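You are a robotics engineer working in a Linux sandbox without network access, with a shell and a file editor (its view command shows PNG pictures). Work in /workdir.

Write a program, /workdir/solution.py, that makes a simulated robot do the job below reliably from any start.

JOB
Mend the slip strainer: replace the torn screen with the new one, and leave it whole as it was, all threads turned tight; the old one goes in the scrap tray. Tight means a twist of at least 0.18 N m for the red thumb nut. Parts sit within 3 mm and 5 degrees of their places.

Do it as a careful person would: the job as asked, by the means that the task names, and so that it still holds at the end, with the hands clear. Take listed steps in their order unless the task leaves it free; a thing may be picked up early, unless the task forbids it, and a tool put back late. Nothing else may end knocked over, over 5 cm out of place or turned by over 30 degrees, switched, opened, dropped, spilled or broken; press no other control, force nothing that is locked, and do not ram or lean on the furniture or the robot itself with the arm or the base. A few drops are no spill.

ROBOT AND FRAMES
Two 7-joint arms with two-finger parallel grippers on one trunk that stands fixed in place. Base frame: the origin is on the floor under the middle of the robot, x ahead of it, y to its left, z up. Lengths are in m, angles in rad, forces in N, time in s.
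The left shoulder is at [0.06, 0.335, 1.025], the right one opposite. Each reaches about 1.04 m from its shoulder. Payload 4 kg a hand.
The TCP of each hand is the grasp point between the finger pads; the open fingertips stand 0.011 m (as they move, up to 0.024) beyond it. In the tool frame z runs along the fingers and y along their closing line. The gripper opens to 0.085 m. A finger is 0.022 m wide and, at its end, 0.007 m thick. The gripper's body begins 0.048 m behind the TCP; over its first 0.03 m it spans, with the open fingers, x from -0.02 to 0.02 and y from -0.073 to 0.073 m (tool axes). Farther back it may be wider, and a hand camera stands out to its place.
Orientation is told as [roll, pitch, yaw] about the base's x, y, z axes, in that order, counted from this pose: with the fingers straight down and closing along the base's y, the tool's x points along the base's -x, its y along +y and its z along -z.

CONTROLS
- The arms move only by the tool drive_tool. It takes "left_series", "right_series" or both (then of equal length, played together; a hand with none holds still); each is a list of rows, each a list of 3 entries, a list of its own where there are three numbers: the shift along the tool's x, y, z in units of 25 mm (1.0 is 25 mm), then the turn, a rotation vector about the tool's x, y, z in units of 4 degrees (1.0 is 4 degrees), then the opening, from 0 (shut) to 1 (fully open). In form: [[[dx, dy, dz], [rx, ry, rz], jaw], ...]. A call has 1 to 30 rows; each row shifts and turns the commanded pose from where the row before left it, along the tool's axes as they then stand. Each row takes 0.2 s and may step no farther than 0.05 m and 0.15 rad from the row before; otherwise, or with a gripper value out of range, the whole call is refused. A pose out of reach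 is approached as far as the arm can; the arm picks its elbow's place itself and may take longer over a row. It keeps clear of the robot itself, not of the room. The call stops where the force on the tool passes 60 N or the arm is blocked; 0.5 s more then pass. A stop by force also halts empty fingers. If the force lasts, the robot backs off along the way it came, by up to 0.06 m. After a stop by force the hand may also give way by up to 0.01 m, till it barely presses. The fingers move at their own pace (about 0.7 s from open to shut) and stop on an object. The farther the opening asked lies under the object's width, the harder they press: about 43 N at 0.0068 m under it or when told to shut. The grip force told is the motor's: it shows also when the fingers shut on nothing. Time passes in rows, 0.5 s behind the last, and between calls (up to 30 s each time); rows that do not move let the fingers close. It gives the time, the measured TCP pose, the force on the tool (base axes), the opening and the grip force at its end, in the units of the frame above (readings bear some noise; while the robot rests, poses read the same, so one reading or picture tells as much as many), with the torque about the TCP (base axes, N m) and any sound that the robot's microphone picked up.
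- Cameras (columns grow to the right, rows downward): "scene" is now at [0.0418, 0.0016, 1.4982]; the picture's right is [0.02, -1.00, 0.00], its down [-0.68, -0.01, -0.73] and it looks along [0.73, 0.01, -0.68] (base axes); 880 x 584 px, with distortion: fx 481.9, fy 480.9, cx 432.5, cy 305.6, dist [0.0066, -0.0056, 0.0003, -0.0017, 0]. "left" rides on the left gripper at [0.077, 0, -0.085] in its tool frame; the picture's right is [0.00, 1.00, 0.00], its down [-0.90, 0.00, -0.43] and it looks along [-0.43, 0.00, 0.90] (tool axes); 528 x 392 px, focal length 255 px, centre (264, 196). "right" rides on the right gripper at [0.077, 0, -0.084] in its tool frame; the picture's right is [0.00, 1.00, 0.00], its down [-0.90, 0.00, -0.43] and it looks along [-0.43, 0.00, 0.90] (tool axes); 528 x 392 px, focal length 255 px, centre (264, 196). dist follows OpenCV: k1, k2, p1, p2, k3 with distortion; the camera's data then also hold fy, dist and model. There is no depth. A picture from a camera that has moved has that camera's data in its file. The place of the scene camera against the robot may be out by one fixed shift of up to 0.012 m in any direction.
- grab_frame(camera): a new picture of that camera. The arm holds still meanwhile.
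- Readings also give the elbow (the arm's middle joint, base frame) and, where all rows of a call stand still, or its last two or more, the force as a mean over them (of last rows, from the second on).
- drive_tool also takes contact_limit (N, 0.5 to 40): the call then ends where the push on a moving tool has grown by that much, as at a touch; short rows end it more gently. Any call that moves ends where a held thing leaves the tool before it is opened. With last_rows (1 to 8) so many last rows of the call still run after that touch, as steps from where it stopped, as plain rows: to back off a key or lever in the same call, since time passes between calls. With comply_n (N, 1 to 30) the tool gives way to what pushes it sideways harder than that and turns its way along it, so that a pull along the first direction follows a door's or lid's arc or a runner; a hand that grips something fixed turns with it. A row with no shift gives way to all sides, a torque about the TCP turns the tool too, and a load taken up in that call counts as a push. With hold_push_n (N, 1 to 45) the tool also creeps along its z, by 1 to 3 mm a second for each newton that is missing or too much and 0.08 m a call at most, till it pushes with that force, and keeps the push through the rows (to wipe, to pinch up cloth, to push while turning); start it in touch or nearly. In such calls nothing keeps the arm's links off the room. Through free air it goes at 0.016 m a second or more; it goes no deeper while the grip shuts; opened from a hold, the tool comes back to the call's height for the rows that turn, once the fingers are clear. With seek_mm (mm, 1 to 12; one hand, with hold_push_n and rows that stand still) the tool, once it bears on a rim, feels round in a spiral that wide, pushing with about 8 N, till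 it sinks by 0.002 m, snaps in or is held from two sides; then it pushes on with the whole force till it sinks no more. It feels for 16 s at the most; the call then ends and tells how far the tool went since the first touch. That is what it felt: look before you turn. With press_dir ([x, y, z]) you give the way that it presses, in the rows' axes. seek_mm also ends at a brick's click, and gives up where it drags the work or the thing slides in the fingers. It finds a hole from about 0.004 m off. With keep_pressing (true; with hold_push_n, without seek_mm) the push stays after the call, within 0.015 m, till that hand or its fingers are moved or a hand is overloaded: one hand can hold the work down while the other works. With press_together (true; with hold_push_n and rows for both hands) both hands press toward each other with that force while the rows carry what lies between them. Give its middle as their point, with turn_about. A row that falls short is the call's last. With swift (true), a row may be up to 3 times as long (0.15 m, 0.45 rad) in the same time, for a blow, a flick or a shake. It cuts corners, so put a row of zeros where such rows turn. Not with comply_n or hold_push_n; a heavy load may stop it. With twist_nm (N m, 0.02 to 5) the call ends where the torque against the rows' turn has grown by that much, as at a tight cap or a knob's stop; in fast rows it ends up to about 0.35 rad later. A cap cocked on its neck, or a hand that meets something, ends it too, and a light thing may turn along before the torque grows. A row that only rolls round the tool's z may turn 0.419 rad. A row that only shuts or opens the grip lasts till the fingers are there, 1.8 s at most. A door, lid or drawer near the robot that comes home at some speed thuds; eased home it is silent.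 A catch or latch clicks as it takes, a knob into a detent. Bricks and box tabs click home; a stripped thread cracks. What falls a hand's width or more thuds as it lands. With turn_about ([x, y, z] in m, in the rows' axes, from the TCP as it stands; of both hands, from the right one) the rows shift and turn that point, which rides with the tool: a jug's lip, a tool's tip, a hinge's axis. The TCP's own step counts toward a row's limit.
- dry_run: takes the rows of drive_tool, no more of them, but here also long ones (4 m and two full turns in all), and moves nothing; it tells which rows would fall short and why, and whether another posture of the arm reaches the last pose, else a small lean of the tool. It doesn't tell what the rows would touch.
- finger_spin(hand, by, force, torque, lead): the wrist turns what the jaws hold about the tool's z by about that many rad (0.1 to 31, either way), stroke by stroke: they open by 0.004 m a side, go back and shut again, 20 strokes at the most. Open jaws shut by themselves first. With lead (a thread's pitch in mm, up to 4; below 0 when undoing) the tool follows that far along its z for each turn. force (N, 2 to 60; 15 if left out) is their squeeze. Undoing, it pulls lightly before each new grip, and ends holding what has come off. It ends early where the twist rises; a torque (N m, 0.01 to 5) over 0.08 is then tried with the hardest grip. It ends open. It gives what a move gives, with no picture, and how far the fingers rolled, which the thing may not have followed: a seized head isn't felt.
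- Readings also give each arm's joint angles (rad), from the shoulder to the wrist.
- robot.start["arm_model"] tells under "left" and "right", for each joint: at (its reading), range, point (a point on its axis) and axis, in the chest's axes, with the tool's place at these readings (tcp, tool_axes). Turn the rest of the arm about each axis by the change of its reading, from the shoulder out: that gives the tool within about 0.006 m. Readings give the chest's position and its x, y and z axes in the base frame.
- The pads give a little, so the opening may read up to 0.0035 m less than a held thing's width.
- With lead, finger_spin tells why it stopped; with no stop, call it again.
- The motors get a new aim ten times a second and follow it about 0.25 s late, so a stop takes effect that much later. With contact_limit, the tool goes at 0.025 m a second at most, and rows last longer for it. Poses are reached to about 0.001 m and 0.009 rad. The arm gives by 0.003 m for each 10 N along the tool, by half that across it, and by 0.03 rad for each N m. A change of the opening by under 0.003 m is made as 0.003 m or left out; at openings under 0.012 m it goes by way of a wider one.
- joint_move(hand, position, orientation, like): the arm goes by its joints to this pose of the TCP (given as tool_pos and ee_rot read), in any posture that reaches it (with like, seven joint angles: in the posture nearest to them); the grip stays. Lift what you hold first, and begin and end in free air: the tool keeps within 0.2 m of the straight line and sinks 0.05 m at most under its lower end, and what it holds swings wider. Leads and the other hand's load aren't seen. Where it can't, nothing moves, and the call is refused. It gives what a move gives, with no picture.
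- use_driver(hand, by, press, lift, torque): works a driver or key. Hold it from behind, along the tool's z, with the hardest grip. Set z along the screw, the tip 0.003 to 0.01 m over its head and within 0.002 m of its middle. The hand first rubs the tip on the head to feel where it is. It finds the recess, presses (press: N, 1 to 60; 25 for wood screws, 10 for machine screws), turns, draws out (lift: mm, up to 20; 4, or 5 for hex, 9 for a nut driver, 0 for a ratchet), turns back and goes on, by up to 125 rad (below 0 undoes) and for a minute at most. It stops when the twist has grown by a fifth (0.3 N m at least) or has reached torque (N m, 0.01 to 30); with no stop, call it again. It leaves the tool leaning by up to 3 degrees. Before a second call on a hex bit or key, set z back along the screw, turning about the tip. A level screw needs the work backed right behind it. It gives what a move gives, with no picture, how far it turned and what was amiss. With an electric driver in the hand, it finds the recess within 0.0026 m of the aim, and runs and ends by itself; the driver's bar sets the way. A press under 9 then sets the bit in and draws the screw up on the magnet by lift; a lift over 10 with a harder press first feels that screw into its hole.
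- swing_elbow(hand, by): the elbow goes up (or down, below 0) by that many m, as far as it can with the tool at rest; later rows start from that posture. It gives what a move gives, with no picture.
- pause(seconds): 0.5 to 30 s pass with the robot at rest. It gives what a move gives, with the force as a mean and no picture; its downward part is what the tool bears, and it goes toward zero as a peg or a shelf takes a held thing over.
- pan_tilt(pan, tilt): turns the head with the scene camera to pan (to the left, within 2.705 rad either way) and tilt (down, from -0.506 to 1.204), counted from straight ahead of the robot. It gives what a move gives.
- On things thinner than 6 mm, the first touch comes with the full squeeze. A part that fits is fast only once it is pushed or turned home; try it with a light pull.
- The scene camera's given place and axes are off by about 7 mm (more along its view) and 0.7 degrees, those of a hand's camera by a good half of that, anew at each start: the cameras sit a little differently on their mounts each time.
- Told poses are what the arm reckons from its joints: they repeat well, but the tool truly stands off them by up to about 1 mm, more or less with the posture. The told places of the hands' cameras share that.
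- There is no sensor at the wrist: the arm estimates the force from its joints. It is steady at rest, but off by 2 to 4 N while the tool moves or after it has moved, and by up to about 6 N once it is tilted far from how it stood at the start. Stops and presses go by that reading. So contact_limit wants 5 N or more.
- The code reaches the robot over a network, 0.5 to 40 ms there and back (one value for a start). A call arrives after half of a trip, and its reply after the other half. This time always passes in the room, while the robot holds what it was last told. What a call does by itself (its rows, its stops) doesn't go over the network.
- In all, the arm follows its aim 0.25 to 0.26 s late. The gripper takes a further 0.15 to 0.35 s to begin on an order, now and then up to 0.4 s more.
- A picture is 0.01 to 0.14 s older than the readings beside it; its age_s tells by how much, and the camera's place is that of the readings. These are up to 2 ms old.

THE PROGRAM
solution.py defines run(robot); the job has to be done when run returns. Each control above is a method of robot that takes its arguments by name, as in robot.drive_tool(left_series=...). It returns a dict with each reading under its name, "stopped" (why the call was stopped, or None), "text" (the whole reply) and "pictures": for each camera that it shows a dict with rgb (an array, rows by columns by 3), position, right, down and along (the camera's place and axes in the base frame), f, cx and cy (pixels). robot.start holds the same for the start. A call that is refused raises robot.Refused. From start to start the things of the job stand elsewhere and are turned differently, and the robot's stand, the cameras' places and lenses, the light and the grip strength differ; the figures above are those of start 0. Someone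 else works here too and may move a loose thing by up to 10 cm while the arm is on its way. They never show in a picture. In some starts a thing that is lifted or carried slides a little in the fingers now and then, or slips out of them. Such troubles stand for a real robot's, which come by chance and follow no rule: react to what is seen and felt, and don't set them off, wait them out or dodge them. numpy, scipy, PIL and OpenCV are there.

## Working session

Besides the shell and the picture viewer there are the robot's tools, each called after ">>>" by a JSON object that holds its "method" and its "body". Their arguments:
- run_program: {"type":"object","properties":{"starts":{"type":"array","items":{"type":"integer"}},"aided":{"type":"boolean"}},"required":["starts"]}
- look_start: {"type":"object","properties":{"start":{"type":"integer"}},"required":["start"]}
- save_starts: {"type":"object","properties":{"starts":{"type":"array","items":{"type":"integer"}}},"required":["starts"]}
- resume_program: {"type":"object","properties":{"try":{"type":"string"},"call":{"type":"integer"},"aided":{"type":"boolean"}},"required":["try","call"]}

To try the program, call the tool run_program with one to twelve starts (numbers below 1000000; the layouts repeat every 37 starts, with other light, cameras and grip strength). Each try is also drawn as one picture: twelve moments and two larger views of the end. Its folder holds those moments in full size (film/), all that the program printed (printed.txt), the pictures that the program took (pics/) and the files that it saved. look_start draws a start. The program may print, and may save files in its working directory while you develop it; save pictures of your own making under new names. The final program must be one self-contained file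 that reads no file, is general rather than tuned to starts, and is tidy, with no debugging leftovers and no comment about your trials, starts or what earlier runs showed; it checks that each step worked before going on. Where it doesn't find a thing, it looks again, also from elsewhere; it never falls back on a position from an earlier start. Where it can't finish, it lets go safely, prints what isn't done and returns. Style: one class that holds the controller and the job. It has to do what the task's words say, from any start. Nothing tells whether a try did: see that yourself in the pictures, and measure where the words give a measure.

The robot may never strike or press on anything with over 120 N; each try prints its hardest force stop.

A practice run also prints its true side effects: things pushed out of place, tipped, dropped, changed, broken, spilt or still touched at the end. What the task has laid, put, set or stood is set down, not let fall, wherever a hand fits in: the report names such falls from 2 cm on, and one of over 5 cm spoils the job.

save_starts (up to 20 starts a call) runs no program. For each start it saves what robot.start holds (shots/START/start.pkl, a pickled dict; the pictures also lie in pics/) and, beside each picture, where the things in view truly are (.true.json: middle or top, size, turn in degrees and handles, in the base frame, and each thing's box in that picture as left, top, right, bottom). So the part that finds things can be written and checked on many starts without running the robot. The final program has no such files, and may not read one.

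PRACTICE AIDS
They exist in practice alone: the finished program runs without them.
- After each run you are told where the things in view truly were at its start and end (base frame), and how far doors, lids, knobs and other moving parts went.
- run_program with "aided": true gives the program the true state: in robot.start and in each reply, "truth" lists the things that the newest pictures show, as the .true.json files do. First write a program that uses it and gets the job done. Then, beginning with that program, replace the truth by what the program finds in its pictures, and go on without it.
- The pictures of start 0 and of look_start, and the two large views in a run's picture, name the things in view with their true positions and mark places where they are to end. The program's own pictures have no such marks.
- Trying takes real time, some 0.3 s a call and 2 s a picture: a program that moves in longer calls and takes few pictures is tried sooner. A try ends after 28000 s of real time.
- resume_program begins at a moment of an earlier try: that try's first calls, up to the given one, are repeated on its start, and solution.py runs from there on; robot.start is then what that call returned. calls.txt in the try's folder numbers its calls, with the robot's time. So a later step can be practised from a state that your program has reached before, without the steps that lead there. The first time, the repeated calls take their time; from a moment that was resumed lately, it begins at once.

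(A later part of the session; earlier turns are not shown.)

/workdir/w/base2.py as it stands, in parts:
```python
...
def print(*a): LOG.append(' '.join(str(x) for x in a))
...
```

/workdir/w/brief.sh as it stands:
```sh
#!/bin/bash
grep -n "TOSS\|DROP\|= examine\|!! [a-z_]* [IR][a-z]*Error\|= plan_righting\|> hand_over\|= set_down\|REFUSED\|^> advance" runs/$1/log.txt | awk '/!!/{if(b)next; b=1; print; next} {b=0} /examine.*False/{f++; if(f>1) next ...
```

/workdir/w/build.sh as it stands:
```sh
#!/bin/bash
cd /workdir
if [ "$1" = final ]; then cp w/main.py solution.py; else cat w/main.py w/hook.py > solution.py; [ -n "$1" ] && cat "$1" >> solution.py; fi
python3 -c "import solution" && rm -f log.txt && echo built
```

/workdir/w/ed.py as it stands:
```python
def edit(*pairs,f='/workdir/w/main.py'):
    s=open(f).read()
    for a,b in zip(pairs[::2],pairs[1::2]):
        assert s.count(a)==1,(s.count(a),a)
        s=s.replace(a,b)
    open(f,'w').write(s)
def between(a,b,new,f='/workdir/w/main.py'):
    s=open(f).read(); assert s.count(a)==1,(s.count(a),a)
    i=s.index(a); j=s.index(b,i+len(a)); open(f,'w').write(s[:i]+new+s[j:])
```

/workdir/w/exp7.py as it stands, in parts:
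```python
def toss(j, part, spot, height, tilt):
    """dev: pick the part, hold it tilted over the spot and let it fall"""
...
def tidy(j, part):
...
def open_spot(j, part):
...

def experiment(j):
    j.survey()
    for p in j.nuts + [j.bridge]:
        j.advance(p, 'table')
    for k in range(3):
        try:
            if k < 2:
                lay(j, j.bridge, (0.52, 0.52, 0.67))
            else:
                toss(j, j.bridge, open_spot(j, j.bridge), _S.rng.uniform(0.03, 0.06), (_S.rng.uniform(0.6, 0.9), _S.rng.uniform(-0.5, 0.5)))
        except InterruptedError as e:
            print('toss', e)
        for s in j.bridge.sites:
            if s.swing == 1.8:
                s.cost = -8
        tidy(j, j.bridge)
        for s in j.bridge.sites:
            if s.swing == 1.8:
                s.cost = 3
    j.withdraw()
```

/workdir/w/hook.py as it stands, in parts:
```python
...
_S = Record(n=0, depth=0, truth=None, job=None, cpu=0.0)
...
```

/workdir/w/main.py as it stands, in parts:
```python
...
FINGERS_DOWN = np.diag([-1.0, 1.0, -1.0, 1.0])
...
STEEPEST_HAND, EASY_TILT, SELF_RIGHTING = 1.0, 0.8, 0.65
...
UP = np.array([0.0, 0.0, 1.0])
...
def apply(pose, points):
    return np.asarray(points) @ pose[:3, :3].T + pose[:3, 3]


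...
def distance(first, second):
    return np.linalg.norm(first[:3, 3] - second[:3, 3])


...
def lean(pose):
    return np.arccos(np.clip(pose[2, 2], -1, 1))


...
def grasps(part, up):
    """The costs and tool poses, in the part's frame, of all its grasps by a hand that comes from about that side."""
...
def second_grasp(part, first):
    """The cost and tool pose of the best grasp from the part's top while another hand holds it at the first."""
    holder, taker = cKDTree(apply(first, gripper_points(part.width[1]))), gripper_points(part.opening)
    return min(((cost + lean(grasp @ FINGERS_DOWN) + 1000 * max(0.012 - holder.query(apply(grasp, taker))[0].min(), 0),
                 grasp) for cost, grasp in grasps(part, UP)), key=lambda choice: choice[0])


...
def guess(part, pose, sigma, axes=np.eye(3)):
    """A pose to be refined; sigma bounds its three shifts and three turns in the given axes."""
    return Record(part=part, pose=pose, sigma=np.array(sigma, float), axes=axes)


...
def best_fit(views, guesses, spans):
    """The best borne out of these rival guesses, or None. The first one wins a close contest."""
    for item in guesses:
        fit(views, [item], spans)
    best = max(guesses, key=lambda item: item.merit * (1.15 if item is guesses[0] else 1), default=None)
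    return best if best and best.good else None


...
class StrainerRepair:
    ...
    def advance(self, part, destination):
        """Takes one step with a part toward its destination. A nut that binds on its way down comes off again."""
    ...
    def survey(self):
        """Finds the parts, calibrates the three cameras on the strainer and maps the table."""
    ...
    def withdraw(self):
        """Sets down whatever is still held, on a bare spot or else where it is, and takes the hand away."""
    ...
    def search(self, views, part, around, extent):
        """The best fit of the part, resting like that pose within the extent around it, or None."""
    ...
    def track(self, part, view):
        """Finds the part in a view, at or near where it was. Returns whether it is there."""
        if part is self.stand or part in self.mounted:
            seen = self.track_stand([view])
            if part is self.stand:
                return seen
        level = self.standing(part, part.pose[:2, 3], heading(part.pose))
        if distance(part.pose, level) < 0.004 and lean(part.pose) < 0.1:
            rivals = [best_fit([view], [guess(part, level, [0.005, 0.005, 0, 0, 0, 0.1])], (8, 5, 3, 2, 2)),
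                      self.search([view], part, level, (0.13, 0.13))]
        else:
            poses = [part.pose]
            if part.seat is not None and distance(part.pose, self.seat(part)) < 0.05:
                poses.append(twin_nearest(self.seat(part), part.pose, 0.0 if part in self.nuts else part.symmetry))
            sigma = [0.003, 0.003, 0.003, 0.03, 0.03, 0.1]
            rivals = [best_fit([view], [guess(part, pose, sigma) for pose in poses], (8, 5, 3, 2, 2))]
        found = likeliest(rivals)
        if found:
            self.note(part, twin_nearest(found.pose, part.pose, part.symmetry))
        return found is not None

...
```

>>> {"method": "run_program", "body": {"starts": [1075,1078,1079,1080,1081,1082], "aided": true}}

```text
start 1075: the program ran to its end; ended at 576 s after 112 calls; force stops 0; side effects: none; picture: runs/029_start1075/film.png
truly, at the start (base frame, m): strainer stand middle [0.649, 0.096, 0.811], turned -99.0 degrees; new screen middle [0.808, 0.193, 0.76], turned -176.0 degrees; brush bridge middle [0.649, 0.096, 0.853], turned -99.0 degrees; red thumb nut middle [0.662, 0.18, 0.876], turned -99.0 degrees; red thumb nut middle [0.636, 0.012, 0.876], turned -99.0 degrees; torn screen middle [0.649, 0.096, 0.827], turned -99.0 degrees; mend scrap top [0.7, -0.178, 0.744], turned -90.0 degrees; square rod middle [0.655, 0.374, 0.781], turned -90.0 degrees; square rod middle [0.655, 0.41, 0.781], turned -90.0 degrees; square rod middle [0.655, 0.446, 0.781], turned -90.0 degrees; rod block middle [0.655, 0.41, 0.752], turned -90.0 degrees; scrap tray middle [0.7, -0.178, 0.754], turned -90.0 degrees; upturned bud vase middle [0.795, 0.41, 0.799], turned -90.0 degrees
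truly, at the end (base frame, m): strainer stand middle [0.649, 0.096, 0.811], turned -99.0 degrees; new screen middle [0.808, 0.193, 0.76], turned -176.0 degrees; brush bridge middle [0.649, 0.096, 0.853], turned -99.0 degrees; red thumb nut middle [0.594, 0.319, 0.748], turned -160.0 degrees; red thumb nut middle [0.582, -0.06, 0.748], turned -45.0 degrees; torn screen middle [0.649, 0.096, 0.827], turned -99.0 degrees; mend scrap top [0.7, -0.178, 0.744], turned -90.0 degrees; square rod middle [0.655, 0.374, 0.781], turned -90.0 degrees; square rod middle [0.655, 0.41, 0.781], turned -90.0 degrees; rod block middle [0.655, 0.41, 0.752], turned -90.0 degrees; square rod middle [0.655, 0.446, 0.781], turned -90.0 degrees; upturned bud vase middle [0.795, 0.41, 0.799], turned -90.0 degrees; bisque collar middle [0.795, 0.41, 0.755], turned -90.0 degrees; chuck plate middle [0.77, 0.605, 0.753], turned -90.0 degrees
ame} slipped out of the fingers')
InterruptedError: the second thumb nut slipped out of the fingers

calls 112 time 576 cpu 28

start 1078: the program ran to its end; ended at 1415 s after 477 calls; force stops 0; side effects: mend bridge is still touched; picture: runs/029_start1078/film.png
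truly, at the start (base frame, m): strainer stand middle [0.633, 0.022, 0.811], turned -90.0 degrees; new screen middle [0.824, 0.179, 0.76], turned 33.0 degrees; brush bridge middle [0.633, 0.022, 0.853], turned -90.0 degrees; red thumb nut middle [0.634, 0.107, 0.876], turned -90.0 degrees; red thumb nut middle [0.633, -0.063, 0.876], turned -90.0 degrees; torn screen middle [0.633, 0.022, 0.827], turned -90.0 degrees; mend scrap top [0.724, -0.221, 0.744], turned 134.0 degrees; square rod middle [0.655, 0.274, 0.781], turned -90.0 degrees; square rod middle [0.655, 0.31, 0.781], turned -90.0 degrees; square rod middle [0.655, 0.346, 0.781], turned -90.0 degrees; rod block middle [0.655, 0.31, 0.752], turned -90.0 degrees; scrap tray middle [0.724, -0.221, 0.754], turned 134.0 degrees
truly, at the end (base frame, m): strainer stand middle [0.633, 0.022, 0.811], turned -90.0 degrees; new screen middle [0.824, 0.18, 0.76], turned 33.0 degrees; brush bridge middle [0.56, 0.009, 1.081], turned -131.0 degrees; red thumb nut middle [0.591, 0.41, 0.748], turned -75.0 degrees; red thumb nut middle [0.599, -0.14, 0.748], turned 75.0 degrees; torn screen middle [0.633, 0.022, 0.827], turned -90.0 degrees; mend scrap top [0.724, -0.221, 0.744], turned 134.0 degrees
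again the left hand met something on its way down
again the left hand met something on its way down
again the left hand met something on its way down
again the left hand met something on its way down
again the left hand met something on its way down
ile "solution.py", line 1745, in tidy
    raise RuntimeError('not tidied')
RuntimeError: not tidied

calls 477 time 1414 cpu 162

start 1079: the program ran to its end; ended at 941 s after 285 calls; force stops 0; side effects: none; picture: runs/029_start1079/film.png
truly, at the start (base frame, m): strainer stand middle [0.606, 0.038, 0.811], turned -92.0 degrees; new screen middle [0.768, 0.074, 0.76], turned -177.0 degrees; brush bridge middle [0.606, 0.038, 0.853], turned -92.0 degrees; red thumb nut middle [0.608, 0.123, 0.876], turned -92.0 degrees; red thumb nut middle [0.603, -0.047, 0.876], turned -92.0 degrees; torn screen middle [0.606, 0.038, 0.827], turned -92.0 degrees; mend scrap top [0.65, -0.278, 0.744], turned -90.0 degrees; square rod middle [0.605, 0.274, 0.781], turned -90.0 degrees; square rod middle [0.605, 0.31, 0.781], turned -90.0 degrees; scrap tray middle [0.65, -0.278, 0.754], turned -90.0 degrees; square rod middle [0.605, 0.346, 0.781], turned -90.0 degrees; rod block middle [0.605, 0.31, 0.752], turned -90.0 degrees
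truly, at the end (base frame, m): strainer stand middle [0.605, 0.038, 0.811], turned -92.0 degrees; new screen middle [0.768, 0.074, 0.76], turned -177.0 degrees; brush bridge middle [0.626, -0.127, 0.781], turned -113.0 degrees; red thumb nut middle [0.67, 0.211, 0.748], turned 105.0 degrees; red thumb nut middle [0.54, -0.12, 0.748], turned 0.0 degrees; torn screen middle [0.605, 0.039, 0.827], turned -92.0 degrees; mend scrap top [0.65, -0.278, 0.744], turned -90.0 degrees; square rod middle [0.605, 0.346, 0.781], turned -90.0 degrees
calls 285 time 941 cpu 116

start 1080: the program ran to its end; ended at 645 s after 142 calls; force stops 0; side effects: none; picture: runs/029_start1080/film.png
truly, at the start (base frame, m): strainer stand middle [0.631, 0.041, 0.811], turned -80.0 degrees; new screen middle [0.66, 0.246, 0.76], turned 19.0 degrees; brush bridge middle [0.631, 0.041, 0.853], turned -80.0 degrees; red thumb nut middle [0.616, 0.124, 0.876], turned -80.0 degrees; red thumb nut middle [0.646, -0.043, 0.876], turned -80.0 degrees; torn screen middle [0.631, 0.041, 0.827], turned -80.0 degrees; mend scrap top [0.65, -0.178, 0.744], turned -90.0 degrees; square rod middle [0.605, 0.374, 0.781], turned -90.0 degrees; square rod middle [0.605, 0.41, 0.781], turned -90.0 degrees; square rod middle [0.605, 0.446, 0.781], turned -90.0 degrees; rod block middle [0.605, 0.41, 0.752], turned -90.0 degrees; upturned bud vase middle [0.745, 0.41, 0.799], turned -90.0 degrees; bisque collar middle [0.745, 0.41, 0.755], turned -90.0 degrees
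truly, at the end (base frame, m): strainer stand middle [0.631, 0.04, 0.811], turned -80.0 degrees; new screen middle [0.664, 0.251, 0.76], turned 19.0 degrees; brush bridge middle [0.572, 0.215, 0.793], turned -94.0 degrees; red thumb nut middle [0.53, 0.17, 0.748], turned 15.0 degrees; red thumb nut middle [0.53, -0.06, 0.748], turned -45.0 degrees; torn screen middle [0.631, 0.04, 0.827], turned -80.0 degrees; mend scrap top [0.65, -0.178, 0.744], turned -90.0 degrees; square rod middle [0.605, 0.374, 0.781], turned -90.0 degrees; square rod middle [0.605, 0.41, 0.781], turned -90.0 degrees; rod block middle [0.605, 0.41, 0.752], turned -90.0 degrees; square rod middle [0.605, 0.446, 0.781], turned -90.0 degrees; upturned bud vase middle [0.745, 0.41, 0.799], turned -90.0 degrees; bisque collar middle [0.745, 0.41, 0.755], turned -90.0 degrees; leaflet middle [0.913, 0.119, 0.873], turned -101.0 degrees; scrap tray middle [0.65, -0.178, 0.754], turned -90.0 degrees
rt.name} slipped out of the fingers')
InterruptedError: the brush bridge slipped out of the fingers

calls 142 time 645 cpu 31

start 1081: the program ran to its end; ended at 1159 s after 389 calls; force stops 0; side effects: none; picture: runs/029_start1081/film.png
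truly, at the start (base frame, m): strainer stand middle [0.663, 0.027, 0.811], turned -106.0 degrees; new screen middle [0.795, 0.235, 0.76], turned -170.0 degrees; brush bridge middle [0.663, 0.027, 0.853], turned -106.0 degrees; red thumb nut middle [0.686, 0.109, 0.876], turned -106.0 degrees; red thumb nut middle [0.639, -0.054, 0.876], turned -106.0 degrees; torn screen middle [0.663, 0.027, 0.827], turned -106.0 degrees; mend scrap top [0.65, -0.228, 0.744], turned -90.0 degrees; square rod middle [0.605, 0.324, 0.781], turned -90.0 degrees; square rod middle [0.605, 0.36, 0.781], turned -90.0 degrees; scrap tray middle [0.65, -0.228, 0.754], turned -90.0 degrees; square rod middle [0.605, 0.396, 0.781], turned -90.0 degrees
truly, at the end (base frame, m): strainer stand middle [0.663, 0.027, 0.811], turned -106.0 degrees; new screen middle [0.795, 0.235, 0.76], turned -170.0 degrees; brush bridge middle [0.631, 0.219, 0.781], turned -30.0 degrees; red thumb nut middle [0.571, 0.149, 0.748], turned -45.0 degrees; red thumb nut middle [0.54, 0.081, 0.748], turned -45.0 degrees; torn screen middle [0.663, 0.027, 0.827], turned -106.0 degrees; mend scrap top [0.65, -0.228, 0.744], turned -90.0 degrees; square rod middle [0.605, 0.396, 0.781], turned -90.0 degrees; square rod middle [0.605, 0.36, 0.781], turned -90.0 degrees; rod block middle [0.605, 0.36, 0.752], turned -90.0 degrees
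again the brush bridge is not where it was
again the brush bridge is not where it was
calls 389 time 1159 cpu 171

start 1082: the program ran to its end; ended at 927 s after 282 calls; force stops 0; side effects: none; picture: runs/029_start1082/film.png
truly, at the start (base frame, m): strainer stand middle [0.621, 0.127, 0.811], turned -87.0 degrees; new screen middle [0.794, 0.234, 0.76], turned 6.0 degrees; brush bridge middle [0.621, 0.127, 0.853], turned -87.0 degrees; red thumb nut middle [0.616, 0.212, 0.876], turned -87.0 degrees; red thumb nut middle [0.626, 0.042, 0.876], turned -87.0 degrees; torn screen middle [0.621, 0.127, 0.827], turned -87.0 degrees; mend scrap top [0.7, -0.178, 0.744], turned -90.0 degrees; square rod middle [0.655, 0.374, 0.781], turned -90.0 degrees; square rod middle [0.655, 0.41, 0.781], turned -90.0 degrees; square rod middle [0.655, 0.446, 0.781], turned -90.0 degrees; rod block middle [0.655, 0.41, 0.752], turned -90.0 degrees; upturned bud vase middle [0.795, 0.41, 0.799], turned -90.0 degrees
truly, at the end (base frame, m): strainer stand middle [0.621, 0.127, 0.811], turned -87.0 degrees; new screen middle [0.794, 0.234, 0.76], turned 6.0 degrees; brush bridge middle [0.557, -0.201, 0.781], turned 79.0 degrees; red thumb nut middle [0.6, 0.299, 0.748], turned 60.0 degrees; red thumb nut middle [0.579, -0.05, 0.748], turned 45.0 degrees; torn screen middle [0.621, 0.127, 0.827], turned -87.0 degrees; mend scrap top [0.7, -0.178, 0.744], turned -90.0 degrees; square rod middle [0.655, 0.446, 0.781], turned -90.0 degrees; square rod middle [0.655, 0.41, 0.781], turned -90.0 degrees
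calls 282 time 926 cpu 113
```

```bash
cd /workdir; for s in 1078 1079 1081 1082; do echo == $s; w/brief.sh 029_start$s | tail -n +7 | head -22; done; awk '/> hand_over/{f=1} f{print; n++} n>45{exit}' runs/029_start1078/log.txt | grep -v "\. fit" | cut -c1-200
```

```text
== 1078
369: = set_down True 
388: = examine brush bridge True [0.6498 0.1892 0.7960 y-30 l0.0] ERR [-0.2, -0.8, 0.0] yaw 0.1 tilt 0 
401: = examine brush bridge True [0.6496 0.1894 0.7960 y-30 l0.0] ERR [-0.4, -0.6, 0.0] yaw 0.1 tilt 0 
459: = set_down True 
478: = examine brush bridge True [0.6503 0.1895 0.7960 y-30 l0.0] ERR [-0.7, -0.5, 0.0] yaw -0.1 tilt 0 
490: = examine brush bridge True [0.6504 0.1897 0.7960 y-30 l0.0] ERR [-0.6, -0.3, 0.0] yaw -0.1 tilt 0 
526:TOSS brush bridge [0.6602 0.1838 0.9059 y-86 l34.1]
540: = examine brush bridge True [0.6357 0.0427 0.8373 y93 l85.9] ERR [-203.0, -14.1, 67.2] yaw 66.6 tilt 117 
551: = examine brush bridge False [0.6357 0.0427 0.8373 y93 l85.9] ERR [-203.0, -14.1, 67.2] yaw 66.6 tilt 117 
601: = examine brush bridge True [0.8312 0.0533 0.7614 y16 l117.8] ERR [-0.9, -0.4, -0.6] yaw -10.3 tilt 117 
614: = examine brush bridge True [0.8312 0.0534 0.7615 y16 l118.2] ERR [-0.8, -0.3, -0.4] yaw -10.0 tilt 117 
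615:> advance brush bridge table
619: = plan_righting right lean 1.57 
654: > hand_over brush bridge
687: !! hand_over  the left hand met something on its way down
690:> advance brush bridge table
699: > hand_over brush bridge
733: !! hand_over  the left hand met something on its way down
736:> advance brush bridge table
745: > hand_over brush bridge
780: !! hand_over  the left hand met something on its way down
783:> advance brush bridge table
== 1079
354: = set_down True 
373: = examine brush bridge True [0.7013 -0.1093 0.7960 y0 l0.0] ERR [0.3, 0.7, 0.0] yaw 0.1 tilt 0 
386: = examine brush bridge True [0.7013 -0.1093 0.7960 y0 l0.0] ERR [0.3, 0.7, 0.0] yaw 0.1 tilt 0 
447: = set_down True 
466: = examine brush bridge True [0.6918 -0.1210 0.7960 y0 l0.0] ERR [0.8, -0.0, 0.0] yaw 0.3 tilt 0 
479: = examine brush bridge True [0.6916 -0.1210 0.7960 y0 l0.0] ERR [0.6, -0.0, 0.0] yaw 0.3 tilt 0 
514:TOSS brush bridge [0.6440 -0.1309 0.9065 y94 l51.6]
529: = examine brush bridge True [0.6265 -0.1274 0.7960 y67 l0.0] ERR [0.5, -0.4, 0.0] yaw -0.3 tilt 0 
542: = examine brush bridge True [0.6263 -0.1274 0.7960 y67 l0.0] ERR [0.3, -0.4, 0.0] yaw -0.4 tilt 0 
== 1081
365: = set_down True 
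384: = examine brush bridge True [0.6297 0.2199 0.7960 y-30 l0.0] ERR [-0.3, 0.9, 0.0] yaw 0.0 tilt 0 
397: = examine brush bridge True [0.6297 0.2199 0.7960 y-30 l0.0] ERR [-0.3, 0.9, 0.0] yaw 0.0 tilt 0 
427:TOSS brush bridge [0.6379 0.2072 0.8054 y-3 l47.9]
442: = examine brush bridge True [0.6379 0.2076 0.8036 y177 l47.2] ERR [0.0, -0.0, 0.4] yaw 11.2 tilt 48 
455: = examine brush bridge True [0.6377 0.2077 0.8036 y-3 l47.4] ERR [-0.1, 0.1, 0.4] yaw 11.4 tilt 48 
456:> advance brush bridge table
511: = set_down True 
553:TOSS brush bridge [0.6557 0.2240 0.8781 y-85 l42.8]
567: = examine brush bridge True [0.6657 0.1857 0.7999 y77 l5.5] ERR [-0.7, 0.4, -0.0] yaw -0.2 tilt 5 
580: = examine brush bridge True [0.6658 0.1855 0.7998 y77 l5.3] ERR [-0.6, 0.2, -0.1] yaw -0.2 tilt 5 
581:> advance brush bridge table
606: !! close_in  the brush bridge is not where it was
621: = examine brush bridge True [0.6657 0.1854 0.7999 y77 l5.4] ERR [-0.6, 0.1, -0.1] yaw -0.1 tilt 5 
634: = examine brush bridge True [0.6659 0.1854 0.7999 y77 l5.4] ERR [-0.5, 0.1, -0.1] yaw -0.1 tilt 5 
635:> advance brush bridge table
659: !! close_in  the brush bridge is not where it was
674: = examine brush bridge True [0.6657 0.1855 0.7999 y-103 l5.4] ERR [-0.6, 0.1, -0.1] yaw -0.2 tilt 5 
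687: = examine brush bridge True [0.6659 0.1856 0.7999 y77 l5.4] ERR [-0.5, 0.2, -0.0] yaw -0.1 tilt 5 
688:> advance brush bridge table
747: = set_down True 
== 1082
346: = set_down True 
365: = examine brush bridge True [0.7208 -0.0199 0.7960 y0 l0.0] ERR [0.8, 1.1, 0.0] yaw 0.1 tilt 0 
378: = examine brush bridge True [0.7211 -0.0200 0.7960 y0 l0.0] ERR [1.1, 1.0, 0.0] yaw 0.2 tilt 0 
442: = set_down True 
461: = examine brush bridge True [0.7297 -0.0194 0.7960 y-0 l0.0] ERR [-0.3, -0.4, 0.0] yaw -0.3 tilt 0 
474: = examine brush bridge True [0.7298 -0.0194 0.7960 y-0 l0.0] ERR [-0.2, -0.4, 0.0] yaw -0.3 tilt 0 
509:TOSS brush bridge [0.5749 -0.2597 0.8426 y86 l45.7]
523: = examine brush bridge True [0.5569 -0.2017 0.7960 y79 l0.0] ERR [-0.1, -0.7, 0.0] yaw -0.0 tilt 0 
536: = examine brush bridge True [0.5566 -0.2016 0.7960 y79 l0.0] ERR [-0.4, -0.6, 0.0] yaw -0.1 tilt 0 
    > hand_over brush bridge
      #346 drive_ r7  t 1106 [0.7732 0.0242 0.8911] [-0.51  0.38 -2.97] F [-0. -0. -0.] w 0.0100 j7 0.30  
      #347 drive_ r6  t 1108 [0.6918 0.0132 0.8917] [-0.27  0.22 -2.64] F [-2. -2. -1.] w 0.0100 j7 0.33  
      #348 drive_ r19  t 1113 [ 0.6481 -0.0048  1.1304] [-0.27  0.22 -2.64] F [-2.  1. -1.] w 0.0100 j7 0.08  
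      #349 drive_ r6  t 1116 [ 0.5636 -0.0169  1.1294] [ 0.    0.   -2.28] F [ 0. -0. -2.] w 0.0100 j7 0.36  
      #350 look right (pic 99)
      = watch_load [0.6004 0.0183 1.0817 y18 l90.1] ERR [-0.0, -1.0, -1.3] yaw -31.2 tilt 90 hold [0.0506 0.0051 0.0477] (0.3s)
      #351 drive_ r5  t 1118 [ 0.5632 -0.0174  1.1296] [-0.   -0.   -2.64] F [-1. -1. -2.] w 0.0100 j7 0.01  
      #352 drive_ r12  t 1121 [ 0.5848 -0.0624  1.0983] [-1.18  0.47 -2.96] F [-3.  1.  1.] w 0.0100 j7 1.01  
      #353 drive_ r10  t 1123 [ 0.5852 -0.0625  1.0991] [ 0.    1.22 -1.58] F [-4.  0.  1.] w 0.0100 j7 2.06  
      #354 look right (pic 100)
      = watch_load [0.5919 -0.0022 1.1306 y128 l90.4] ERR [0.9, -1.1, -0.3] yaw 38.9 tilt 90 hold [0.0502 0.0062 0.046 ] (0.3s)
      #355 drive_ l5  t 1126 [0.3605 0.5997 1.0401] [-0.   0.   1.5] F [0. 0. 1.] w 0.0472 j7 2.68  
      #356 drive_ l20  t 1130 [0.3605 0.6005 1.04  ] [-0.   0.  -2.1] F [ 1. -0.  1.] w 0.0472 j7 0.49  
      #357 drive_ l24  t 1136 [0.5317 0.1414 1.2411] [ 0.91 -0.95 -2.6 ] F [-1. -1. -2.] w 0.0472 j7 -0.75  
      #358 drive_ l6  t 1137 [0.5317 0.1412 1.2411] [-0.02 -1.2  -1.56] F [ 1. -2. -1.] w 0.0472 j7 -1.28  
      #359 drive_ l13 {'contact_limit': 8} t 1140 [0.5612 0.0999 1.2049] [-0.02 -1.2  -1.56] F [-1. -2. -2.] w 0.0472 j7 -1.25  
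      #360 drive_ l3  t 1142 [0.5612 0.0997 1.2067] [-0.02 -1.21 -1.56] F [ 0. -2. -2.] w 0.0472 j7 -1.25  
      #361 drive_ l3  t 1143 [0.5602 0.0995 1.2055] [-0.02 -1.2  -1.56] F [ 0. -2. -2.] w 0.0472 j7 -1.25  
      #362 drive_ l13 {'contact_limit': 8} t 1144 [0.5666 0.0925 1.1997] [-0.   -1.2  -1.57] F [-1. -2.  0.] w 0.0472 j7 -1.24 stopped in row 5 (left hand): the force on the tool changed by as much as
      #363 drive_ l4  t 1146 [0.5602 0.0982 1.2048] [-0.05 -1.2  -1.54] F [ 1. -3. -2.] w 0.0472 j7 -1.26  
      #364 drive_ l5  t 1147 [0.5602 0.0982 1.2047] [-0.05 -1.2  -1.54] F [ 1. -3. -2.] w 0.0472 j7 -1.26  
      #365 drive_ l13  t 1150 [0.562  0.1915 1.2406] [-0.05 -1.2  -1.54] F [ 0. -2. -3.] w 0.0472 j7 -1.35  
      #366 drive_ l11  t 1153 [0.5619 0.1918 1.2416] [ 1.19 -0.23 -3.07] F [ 0. -3. -2.] w 0.0472 j7 -0.02  
      #367 drive_ l22  t 1158 [0.3611 0.5992 1.0374] [ 0.    0.   -2.92] F [1. 0. 2.] w 0.0472 j7 0.62  
      #368 drive_ l15  t 1162 [0.3611 0.5988 1.0377] [0.  0.  1.5] F [-1.  0.  1.] w 0.0472 j7 2.40  
      #369 drive_ r16  t 1165 [ 0.5862 -0.0675  1.0947] [-1.17 -0.46  2.95] F [-4.  1.  1.] w 0.0100 j7 0.03  
      #370 drive_ r12  t 1168 [ 0.5369 -0.0339  1.1307] [0.   0.   2.64] F [-0. -1. -1.] w 0.0100 j7 -0.96  
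      #371 drive_ r12  t 1171 [ 0.5364 -0.0341  1.1304] [ 0.   -0.   -2.29] F [-0. -0. -2.] w 0.0100 j7 0.33  
      !! hand_over InterruptedError the left hand met something on its way down
    !! place InterruptedError the left hand met something on its way down
  !! advance InterruptedError the left hand met something on its way down
> advance brush bridge table
  > place brush bridge table
    #372 drive_ r9  t 1174 [ 0.5278 -0.0393  1.1693] [ 0.   -0.   -2.29] F [ 1. -0. -3.] w 0.0100 j7 0.32  
    #373 look right (pic 101)
    = watch_load [0.5657 -0.0048 1.1228 y17 l89.4] ERR [0.3, -1.0, -0.3] yaw -32.2 tilt 90 hold [0.051  0.0059 0.0464] (0.4s)
    = choose_goal table None (0.3s)
    = choose_goal table None (0.4s)
    > hand_over brush bridge
```

```bash
cd /workdir; sed -n 581,607p runs/029_start1081/log.txt | cut -c1-180;  sed -n 635,660p runs/029_start1081/log.txt | grep -v drive | cut -c1-180; sed -n 688,720p runs/029_start1081/log.txt | grep -v drive | cut -c1-180;  sed -n 456,490p runs/029_start1081/log.txt | grep -v drive | cut -c1-180
```

```text
> advance brush bridge table
  > pick brush bridge table
    = plan brush bridge table left lean 0.09 [0.6300 0.2200 0.7960 y150 l0.0] (0.3s)
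    > close_in brush bridge
      #305 drive_ l15  t 963 [0.6663 0.1847 0.9709] [0.   0.   1.34] F [-1.  0. -0.] w 0.0468 j7 1.66  
      #306 drive_ l6  t 965 [0.6658 0.185  0.9193] [ 0.01 -0.01  1.34] F [0. 1. 2.] w 0.0468 j7 1.68  
      #307 look left (pic 84)
      . fit brush bridge n1 seen 0.56 agr 0.90 
      . fit brush bridge n4 seen 0.56 agr 0.90 
      = track brush bridge True [0.6654 0.1849 0.7960 y77 l0.0] ERR [-0.6, 0.9, -4.0] yaw -0.3 tilt 5 (2.4s)
      #308 drive_ l13 {'contact_limit': 8} t 970 [0.6652 0.184  0.8551] [-0.   -0.09  1.34] F [ 1. -0.  1.] w 0.0468 j7 1.63  
      #309 drive_ l3  t 971 [0.6655 0.1849 0.8558] [ 0.   -0.1   1.34] F [2. 0. 2.] w 0.0468 j7 1.63  
      #310 look left (pic 85)
      . fit brush bridge n1 seen 0.43 agr 0.82 
      . fit brush bridge n4 seen 0.43 agr 0.82 
      = track brush bridge True [0.6654 0.1845 0.7960 y77 l0.0] ERR [-0.6, 0.5, -4.0] yaw -0.4 tilt 5 (2.8s)
      #311 drive_ l3  t 975 [0.6655 0.1849 0.8558] [ 0.   -0.1   1.34] F [2. 0. 2.] w 0.0468 j7 1.63  
      #312 drive_ l3  t 976 [0.6653 0.1839 0.8557] [-0.   -0.09  1.33] F [ 1.  0. -1.] w 0.0468 j7 1.64  
      #313 drive_ l13 {'contact_limit': 8} t 980 [0.6651 0.1843 0.7956] [ 0.   -0.1   1.33] F [ 1. -0.  0.] w 0.0468 j7 1.64  
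      #314 drive_ l3  t 981 [0.666  0.1847 0.7956] [ 0.   -0.09  1.34] F [-0.  1.  0.] w 0.0468 j7 1.64  
      #315 drive_ l3  t 982 [0.6653 0.1836 0.7945] [-0.   -0.09  1.34] F [ 2. -0. -0.] w 0.0468 j7 1.64  
      #316 look left (pic 86)
      . fit brush bridge n1 seen 0.22 agr 0.68 NONE
      . fit brush bridge n4 seen 0.21 agr 0.60 NONE
      = track brush bridge False [0.6654 0.1845 0.7960 y77 l0.0] ERR [-0.6, 0.5, -4.0] yaw -0.4 tilt 5 (2.7s)
      !! close_in InterruptedError the brush bridge is not where it was
    !! pick InterruptedError the brush bridge is not where it was
> advance brush bridge table
  > pick brush bridge table
    = plan brush bridge table left lean 0.09 [0.6300 0.2200 0.7960 y-30 l0.0] (0.3s)
    > close_in brush bridge
      #334 look left (pic 93)
      . fit brush bridge n1 seen 0.59 agr 0.85 
      . fit brush bridge n4 seen 0.59 agr 0.85 
      = track brush bridge True [0.6653 0.1850 0.7960 y77 l0.0] ERR [-0.7, 1.0, -4.0] yaw -0.4 tilt 5 (2.1s)
      #337 look left (pic 94)
      . fit brush bridge n1 seen 0.46 agr 0.78 
      . fit brush bridge n4 seen 0.42 agr 0.75 
      = track brush bridge True [0.6657 0.1840 0.7960 y77 l0.0] ERR [-0.3, -0.0, -4.0] yaw -0.0 tilt 5 (3.0s)
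      #342 look left (pic 95)
      . fit brush bridge n1 seen 0.22 agr 0.61 NONE
      . fit brush bridge n4 seen 0.25 agr 0.67 NONE
      = track brush bridge False [0.6657 0.1840 0.7960 y77 l0.0] ERR [-0.3, -0.0, -4.0] yaw -0.0 tilt 5 (2.8s)
      !! close_in InterruptedError the brush bridge is not where it was
    !! pick InterruptedError the brush bridge is not where it was
> advance brush bridge table
  > pick brush bridge table
    = plan brush bridge table left lean 0.16 [0.6300 0.2200 0.7960 y150 l0.0] (0.3s)
    > close_in brush bridge
      #360 look left (pic 102)
      . fit brush bridge n1 seen 0.71 agr 0.95 
      . fit brush bridge n4 seen 0.71 agr 0.95 
      = track brush bridge True [0.6651 0.1828 0.7960 y77 l0.0] ERR [-0.9, -1.2, -4.0] yaw 0.1 tilt 5 (2.2s)
      #363 look left (pic 103)
      . fit brush bridge n1 seen 0.49 agr 0.87 
      . fit brush bridge n4 seen 0.49 agr 0.87 
      = track brush bridge True [0.6649 0.1829 0.7960 y77 l0.0] ERR [-1.1, -1.1, -4.0] yaw -0.4 tilt 5 (3.1s)
      #368 look left (pic 104)
      . fit brush bridge n1 seen 0.26 agr 0.73 
      . fit brush bridge n4 seen 0.26 agr 0.73 
      = track brush bridge True [0.6650 0.1822 0.7960 y76 l0.0] ERR [-1.0, -1.8, -4.0] yaw -0.6 tilt 5 (3.0s)
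    = close_in True (8.6s)
  > place brush bridge table
    #371 look left (pic 105)
    . fit brush bridge n1 seen 0.39 agr 0.90 
    . fit brush bridge n5 seen 0.42 agr 0.94 
    = watch_load [0.6653 0.1852 0.8377 y77 l5.1] ERR [0.1, -0.0, -1.3] yaw -0.2 tilt 5 hold [-0.0009 -0.0001 -0.0013] (0.4s)
    = choose_goal table [0.6300 0.2200 0.7960 y150 l0.0] (0.4s)
> advance brush bridge table
  > pick brush bridge table
    = plan brush bridge table left lean 0.21 [0.6300 0.2200 0.7960 y-30 l0.0] (0.3s)
    > close_in brush bridge
      #243 look left (pic 65)
      . fit brush bridge n1 seen 0.79 agr 0.99 
      = track brush bridge True [0.6384 0.2078 0.8035 y-3 l47.7] ERR [0.7, 0.2, 0.4] yaw 11.2 tilt 48 (0.0s)
      #246 look left (pic 66)
      . fit brush bridge n1 seen 0.70 agr 0.99 
      = track brush bridge True [0.6382 0.2079 0.8034 y-3 l48.1] ERR [0.5, 0.4, 0.4] yaw 11.2 tilt 48 (0.0s)
      #251 look left (pic 67)
      . fit brush bridge n1 seen 0.46 agr 0.93 
      = track brush bridge True [0.6393 0.2078 0.8037 y-2 l47.1] ERR [1.4, 0.3, 0.5] yaw 11.8 tilt 48 (0.0s)
    = close_in True (0.3s)
  > place brush bridge table
    #254 look left (pic 68)
    . fit brush bridge n1 seen 0.30 agr 0.90 
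    . fit brush bridge n5 seen 0.43 agr 0.92 
    = watch_load [0.6381 0.2091 0.8423 y-3 l48.0] ERR [0.4, 1.6, 0.3] yaw 11.4 tilt 47 hold [-0.0008 -0.0012  0.0036] (0.3s)
    = choose_goal table [0.6300 0.2200 0.7960 y-30 l0.0] (0.4s)
    > set_down brush bridge table
      #256 look left (pic 69)
      . fit brush bridge n1 seen 0.47 agr 0.93 
      . fit brush bridge n5 seen 0.46 agr 0.90 
```

```bash
cd /workdir/w; python3 - <<'EOF'
from ed import *
edit('''        if distance(part.pose, level) < 0.004 and lean(part.pose) < 0.1:
            rivals = [best_fit([view], [guess(part, level, [0.005, 0.005, 0, 0, 0, 0.1])], (8, 5, 3, 2, 2)),
                      self.search([view], part, level, (0.13, 0.13))]
        else:
''','''        rivals = []
        if distance(part.pose, level) < 0.004 and lean(part.pose) < 0.1:
            rivals = [best_fit([view], [guess(part, level, [0.005, 0.005, 0, 0, 0, 0.1])], (8, 5, 3, 2, 2)),
                      self.search([view], part, level, (0.13, 0.13))]
        if not rivals or (part is self.bridge and lean(part.pose) > 0.04):
''','''            rivals = [best_fit([view], [guess(part, pose, sigma) for pose in poses], (8, 5, 3, 2, 2))]
''','''            rivals.append(best_fit([view], [guess(part, pose, sigma) for pose in poses], (8, 5, 3, 2, 2)))
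''','''    return min(((cost + lean(grasp @ FINGERS_DOWN) + 1000 * max(0.012 - holder.query(apply(grasp, taker))[0].min(), 0),
                 grasp) for cost, grasp in grasps(part, UP)), key=lambda choice: choice[0])
''','''    choices = [(cost + lean(grasp @ FINGERS_DOWN) + 1000 * max(0.012 - holder.query(apply(grasp, taker))[0].min(), 0),
                grasp) for cost, grasp in grasps(part, UP) if lean(grasp @ FINGERS_DOWN) < STEEPEST_HAND]
    return min(choices, key=lambda choice: choice[0])
''')
EOF
cd ..; python3 - <<'EOF'
s=open('w/exp7.py').read()
i=s.index('def experiment(j):')
s=s[:i]+'''def experiment(j):
    j.survey()
    for p in j.nuts + [j.bridge]:
        try:
            j.advance(p, 'table')
        except InterruptedError as e:
            print('real', e)
            tidy(j, p)
    for k in range(4):
        try:
            toss(j, j.bridge, open_spot(j, j.bridge), _S.rng.uniform(0.02, 0.04), (_S.rng.uniform(0.75, 1.0), _S.rng.uniform(-0.7, 0.7)))
        except InterruptedError as e:
            print('toss', e)
        for s in j.bridge.sites:
            if s.swing == 1.8:
                s.cost = -8
        tidy(j, j.bridge)
        for s in j.bridge.sites:
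            if s.swing == 1.8:
                s.cost = 3
    j.withdraw()
'''
open('w/exp7.py','w').write(s)
EOF
w/build.sh w/exp7.py
```

```text
built
```

>>> {"method": "run_program", "body": {"starts": [1075,1078,1080,1081,1083,1084], "aided": true}}

```text
start 1075: the program ran to its end; ended at 1330 s after 472 calls; force stops 0; side effects: none; picture: runs/030_start1075/film.png
truly, at the start (base frame, m): strainer stand middle [0.649, 0.096, 0.811], turned -99.0 degrees; new screen middle [0.808, 0.193, 0.76], turned -176.0 degrees; brush bridge middle [0.649, 0.096, 0.853], turned -99.0 degrees; red thumb nut middle [0.662, 0.18, 0.876], turned -99.0 degrees; red thumb nut middle [0.636, 0.012, 0.876], turned -99.0 degrees; torn screen middle [0.649, 0.096, 0.827], turned -99.0 degrees; mend scrap top [0.7, -0.178, 0.744], turned -90.0 degrees; square rod middle [0.655, 0.374, 0.781], turned -90.0 degrees; square rod middle [0.655, 0.41, 0.781], turned -90.0 degrees; square rod middle [0.655, 0.446, 0.781], turned -90.0 degrees; rod block middle [0.655, 0.41, 0.752], turned -90.0 degrees; scrap tray middle [0.7, -0.178, 0.754], turned -90.0 degrees; upturned bud vase middle [0.795, 0.41, 0.799], turned -90.0 degrees
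truly, at the end (base frame, m): strainer stand middle [0.649, 0.096, 0.811], turned -99.0 degrees; new screen middle [0.808, 0.193, 0.76], turned -176.0 degrees; brush bridge middle [0.7, 0.28, 0.781], turned -165.0 degrees; red thumb nut middle [0.599, 0.329, 0.748], turned -166.0 degrees; red thumb nut middle [0.572, -0.079, 0.748], turned -45.0 degrees; torn screen middle [0.65, 0.097, 0.827], turned -101.0 degrees; mend scrap top [0.7, -0.178, 0.744], turned -90.0 degrees; square rod middle [0.655, 0.446, 0.781], turned -90.0 degrees; square rod middle [0.655, 0.41, 0.781], turned -90.0 degrees
again the left hand met something on its way down
calls 472 time 1330 cpu 157

start 1078: the program ran to its end; ended at 1453 s after 493 calls; force stops 0; side effects: none; picture: runs/030_start1078/film.png
truly, at the start (base frame, m): strainer stand middle [0.633, 0.022, 0.811], turned -90.0 degrees; new screen middle [0.824, 0.179, 0.76], turned 33.0 degrees; brush bridge middle [0.633, 0.022, 0.853], turned -90.0 degrees; red thumb nut middle [0.634, 0.107, 0.876], turned -90.0 degrees; red thumb nut middle [0.633, -0.063, 0.876], turned -90.0 degrees; torn screen middle [0.633, 0.022, 0.827], turned -90.0 degrees; mend scrap top [0.724, -0.221, 0.744], turned 134.0 degrees; square rod middle [0.655, 0.274, 0.781], turned -90.0 degrees; square rod middle [0.655, 0.31, 0.781], turned -90.0 degrees; square rod middle [0.655, 0.346, 0.781], turned -90.0 degrees; rod block middle [0.655, 0.31, 0.752], turned -90.0 degrees; scrap tray middle [0.724, -0.221, 0.754], turned 134.0 degrees
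truly, at the end (base frame, m): strainer stand middle [0.633, 0.022, 0.811], turned -90.0 degrees; new screen middle [0.833, 0.186, 0.76], turned 36.0 degrees; brush bridge middle [0.59, -0.289, 0.781], turned 105.0 degrees; red thumb nut middle [0.591, 0.41, 0.748], turned -75.0 degrees; red thumb nut middle [0.6, -0.139, 0.748], turned 75.0 degrees; torn screen middle [0.633, 0.022, 0.827], turned -90.0 degrees; mend scrap top [0.727, -0.217, 0.744], turned 133.0 degrees
calls 493 time 1452 cpu 192

start 1080: the program ran to its end; ended at 967 s after 300 calls; force stops 0; side effects: mend bridge is still touched; picture: runs/030_start1080/film.png
truly, at the start (base frame, m): strainer stand middle [0.631, 0.041, 0.811], turned -80.0 degrees; new screen middle [0.66, 0.246, 0.76], turned 19.0 degrees; brush bridge middle [0.631, 0.041, 0.853], turned -80.0 degrees; red thumb nut middle [0.616, 0.124, 0.876], turned -80.0 degrees; red thumb nut middle [0.646, -0.043, 0.876], turned -80.0 degrees; torn screen middle [0.631, 0.041, 0.827], turned -80.0 degrees; mend scrap top [0.65, -0.178, 0.744], turned -90.0 degrees; square rod middle [0.605, 0.374, 0.781], turned -90.0 degrees; square rod middle [0.605, 0.41, 0.781], turned -90.0 degrees; square rod middle [0.605, 0.446, 0.781], turned -90.0 degrees; rod block middle [0.605, 0.41, 0.752], turned -90.0 degrees; upturned bud vase middle [0.745, 0.41, 0.799], turned -90.0 degrees; bisque collar middle [0.745, 0.41, 0.755], turned -90.0 degrees
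truly, at the end (base frame, m): strainer stand middle [0.631, 0.041, 0.811], turned -80.0 degrees; new screen middle [0.674, 0.227, 0.76], turned 9.0 degrees; brush bridge middle [0.561, -0.018, 1.108], turned 49.0 degrees; red thumb nut middle [0.531, 0.17, 0.748], turned 15.0 degrees; red thumb nut middle [0.53, -0.06, 0.748], turned -45.0 degrees; torn screen middle [0.631, 0.041, 0.827], turned -80.0 degrees; mend scrap top [0.65, -0.178, 0.744], turned -90.0 degrees; square rod middle [0.605, 0.446, 0.781], turned -90.0 degrees; square rod middle [0.605, 0.41, 0.781], turned -90.0 degrees; square rod middle [0.605, 0.374, 0.781], turned -90.0 degrees; rod block middle [0.605, 0.41, 0.752], turned -90.0 degrees; scrap tray middle [0.65, -0.178, 0.754], turned -90.0 degrees
ntimeError(f'the {part.name} cannot be set down')
RuntimeError: the brush bridge cannot be set down

calls 300 time 967 cpu 84

start 1081: the program ran to its end; ended at 1054 s after 332 calls; force stops 0; side effects: none; picture: runs/030_start1081/film.png
truly, at the start (base frame, m): strainer stand middle [0.663, 0.027, 0.811], turned -106.0 degrees; new screen middle [0.795, 0.235, 0.76], turned -170.0 degrees; brush bridge middle [0.663, 0.027, 0.853], turned -106.0 degrees; red thumb nut middle [0.686, 0.109, 0.876], turned -106.0 degrees; red thumb nut middle [0.639, -0.054, 0.876], turned -106.0 degrees; torn screen middle [0.663, 0.027, 0.827], turned -106.0 degrees; mend scrap top [0.65, -0.228, 0.744], turned -90.0 degrees; square rod middle [0.605, 0.324, 0.781], turned -90.0 degrees; square rod middle [0.605, 0.36, 0.781], turned -90.0 degrees; scrap tray middle [0.65, -0.228, 0.754], turned -90.0 degrees; square rod middle [0.605, 0.396, 0.781], turned -90.0 degrees
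truly, at the end (base frame, m): strainer stand middle [0.663, 0.027, 0.811], turned -106.0 degrees; new screen middle [0.795, 0.235, 0.76], turned -170.0 degrees; brush bridge middle [0.631, 0.219, 0.781], turned -30.0 degrees; red thumb nut middle [0.572, 0.149, 0.748], turned -45.0 degrees; red thumb nut middle [0.539, 0.08, 0.748], turned -45.0 degrees; torn screen middle [0.662, 0.026, 0.827], turned -106.0 degrees; mend scrap top [0.65, -0.228, 0.744], turned -90.0 degrees; square rod middle [0.605, 0.396, 0.781], turned -90.0 degrees; square rod middle [0.605, 0.36, 0.781], turned -90.0 degrees; rod block middle [0.605, 0.36, 0.752], turned -90.0 degrees
calls 332 time 1054 cpu 130

start 1083: the program ran to its end; ended at 1203 s after 438 calls; force stops 0; side effects: none; picture: runs/030_start1083/film.png
truly, at the start (base frame, m): strainer stand middle [0.588, 0.079, 0.811], turned -77.0 degrees; new screen middle [0.756, 0.213, 0.76], turned 90.0 degrees; brush bridge middle [0.588, 0.079, 0.853], turned -77.0 degrees; red thumb nut middle [0.569, 0.162, 0.876], turned -77.0 degrees; red thumb nut middle [0.607, -0.003, 0.876], turned -77.0 degrees; torn screen middle [0.588, 0.079, 0.827], turned -77.0 degrees; mend scrap top [0.65, -0.228, 0.744], turned -90.0 degrees; scrap tray middle [0.65, -0.228, 0.754], turned -90.0 degrees; square rod middle [0.605, 0.324, 0.781], turned -90.0 degrees; square rod middle [0.605, 0.36, 0.781], turned -90.0 degrees; square rod middle [0.605, 0.396, 0.781], turned -90.0 degrees; rod block middle [0.605, 0.36, 0.752], turned -90.0 degrees
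truly, at the end (base frame, m): strainer stand middle [0.588, 0.08, 0.811], turned -77.0 degrees; new screen middle [0.756, 0.213, 0.76], turned 90.0 degrees; brush bridge middle [0.692, -0.07, 0.781], turned -165.0 degrees; red thumb nut middle [0.55, 0.25, 0.748], turned 75.0 degrees; red thumb nut middle [0.541, -0.09, 0.748], turned -15.0 degrees; torn screen middle [0.587, 0.08, 0.827], turned -76.0 degrees; mend scrap top [0.651, -0.242, 0.744], turned -89.0 degrees; square rod middle [0.605, 0.396, 0.781], turned -90.0 degrees; square rod middle [0.605, 0.36, 0.781], turned -90.0 degrees; rod block middle [0.605, 0.36, 0.752], turned -90.0 degrees
calls 438 time 1203 cpu 155

start 1084: the program ran to its end; ended at 841 s after 246 calls; force stops 0; side effects: mend bridge is still touched; picture: runs/030_start1084/film.png
truly, at the start (base frame, m): strainer stand middle [0.639, 0.091, 0.811], turned -100.0 degrees; new screen middle [0.827, 0.124, 0.76], turned 99.0 degrees; brush bridge middle [0.639, 0.091, 0.853], turned -100.0 degrees; red thumb nut middle [0.653, 0.175, 0.876], turned -100.0 degrees; red thumb nut middle [0.625, 0.007, 0.876], turned -100.0 degrees; torn screen middle [0.639, 0.091, 0.827], turned -100.0 degrees; mend scrap top [0.7, -0.178, 0.744], turned -90.0 degrees; square rod middle [0.655, 0.374, 0.781], turned -90.0 degrees; square rod middle [0.655, 0.41, 0.781], turned -90.0 degrees; square rod middle [0.655, 0.446, 0.781], turned -90.0 degrees; rod block middle [0.655, 0.41, 0.752], turned -90.0 degrees; upturned bud vase middle [0.795, 0.41, 0.799], turned -90.0 degrees; scrap tray middle [0.7, -0.178, 0.754], turned -90.0 degrees
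truly, at the end (base frame, m): strainer stand middle [0.639, 0.091, 0.811], turned -100.0 degrees; new screen middle [0.829, 0.124, 0.76], turned 99.0 degrees; brush bridge middle [0.565, -0.016, 1.114], turned 49.0 degrees; red thumb nut middle [0.581, 0.289, 0.748], turned -1.0 degrees; red thumb nut middle [0.573, -0.091, 0.748], turned -60.0 degrees; torn screen middle [0.639, 0.091, 0.827], turned -100.0 degrees; mend scrap top [0.7, -0.178, 0.744], turned -90.0 degrees; square rod middle [0.655, 0.446, 0.781], turned -90.0 degrees; scrap tray middle [0.7, -0.178, 0.754], turned -90.0 degrees; square rod middle [0.655, 0.41, 0.781], turned -90.0 degrees
ntimeError(f'the {part.name} cannot be set down')
RuntimeError: the brush bridge cannot be set down

calls 246 time 841 cpu 66
```

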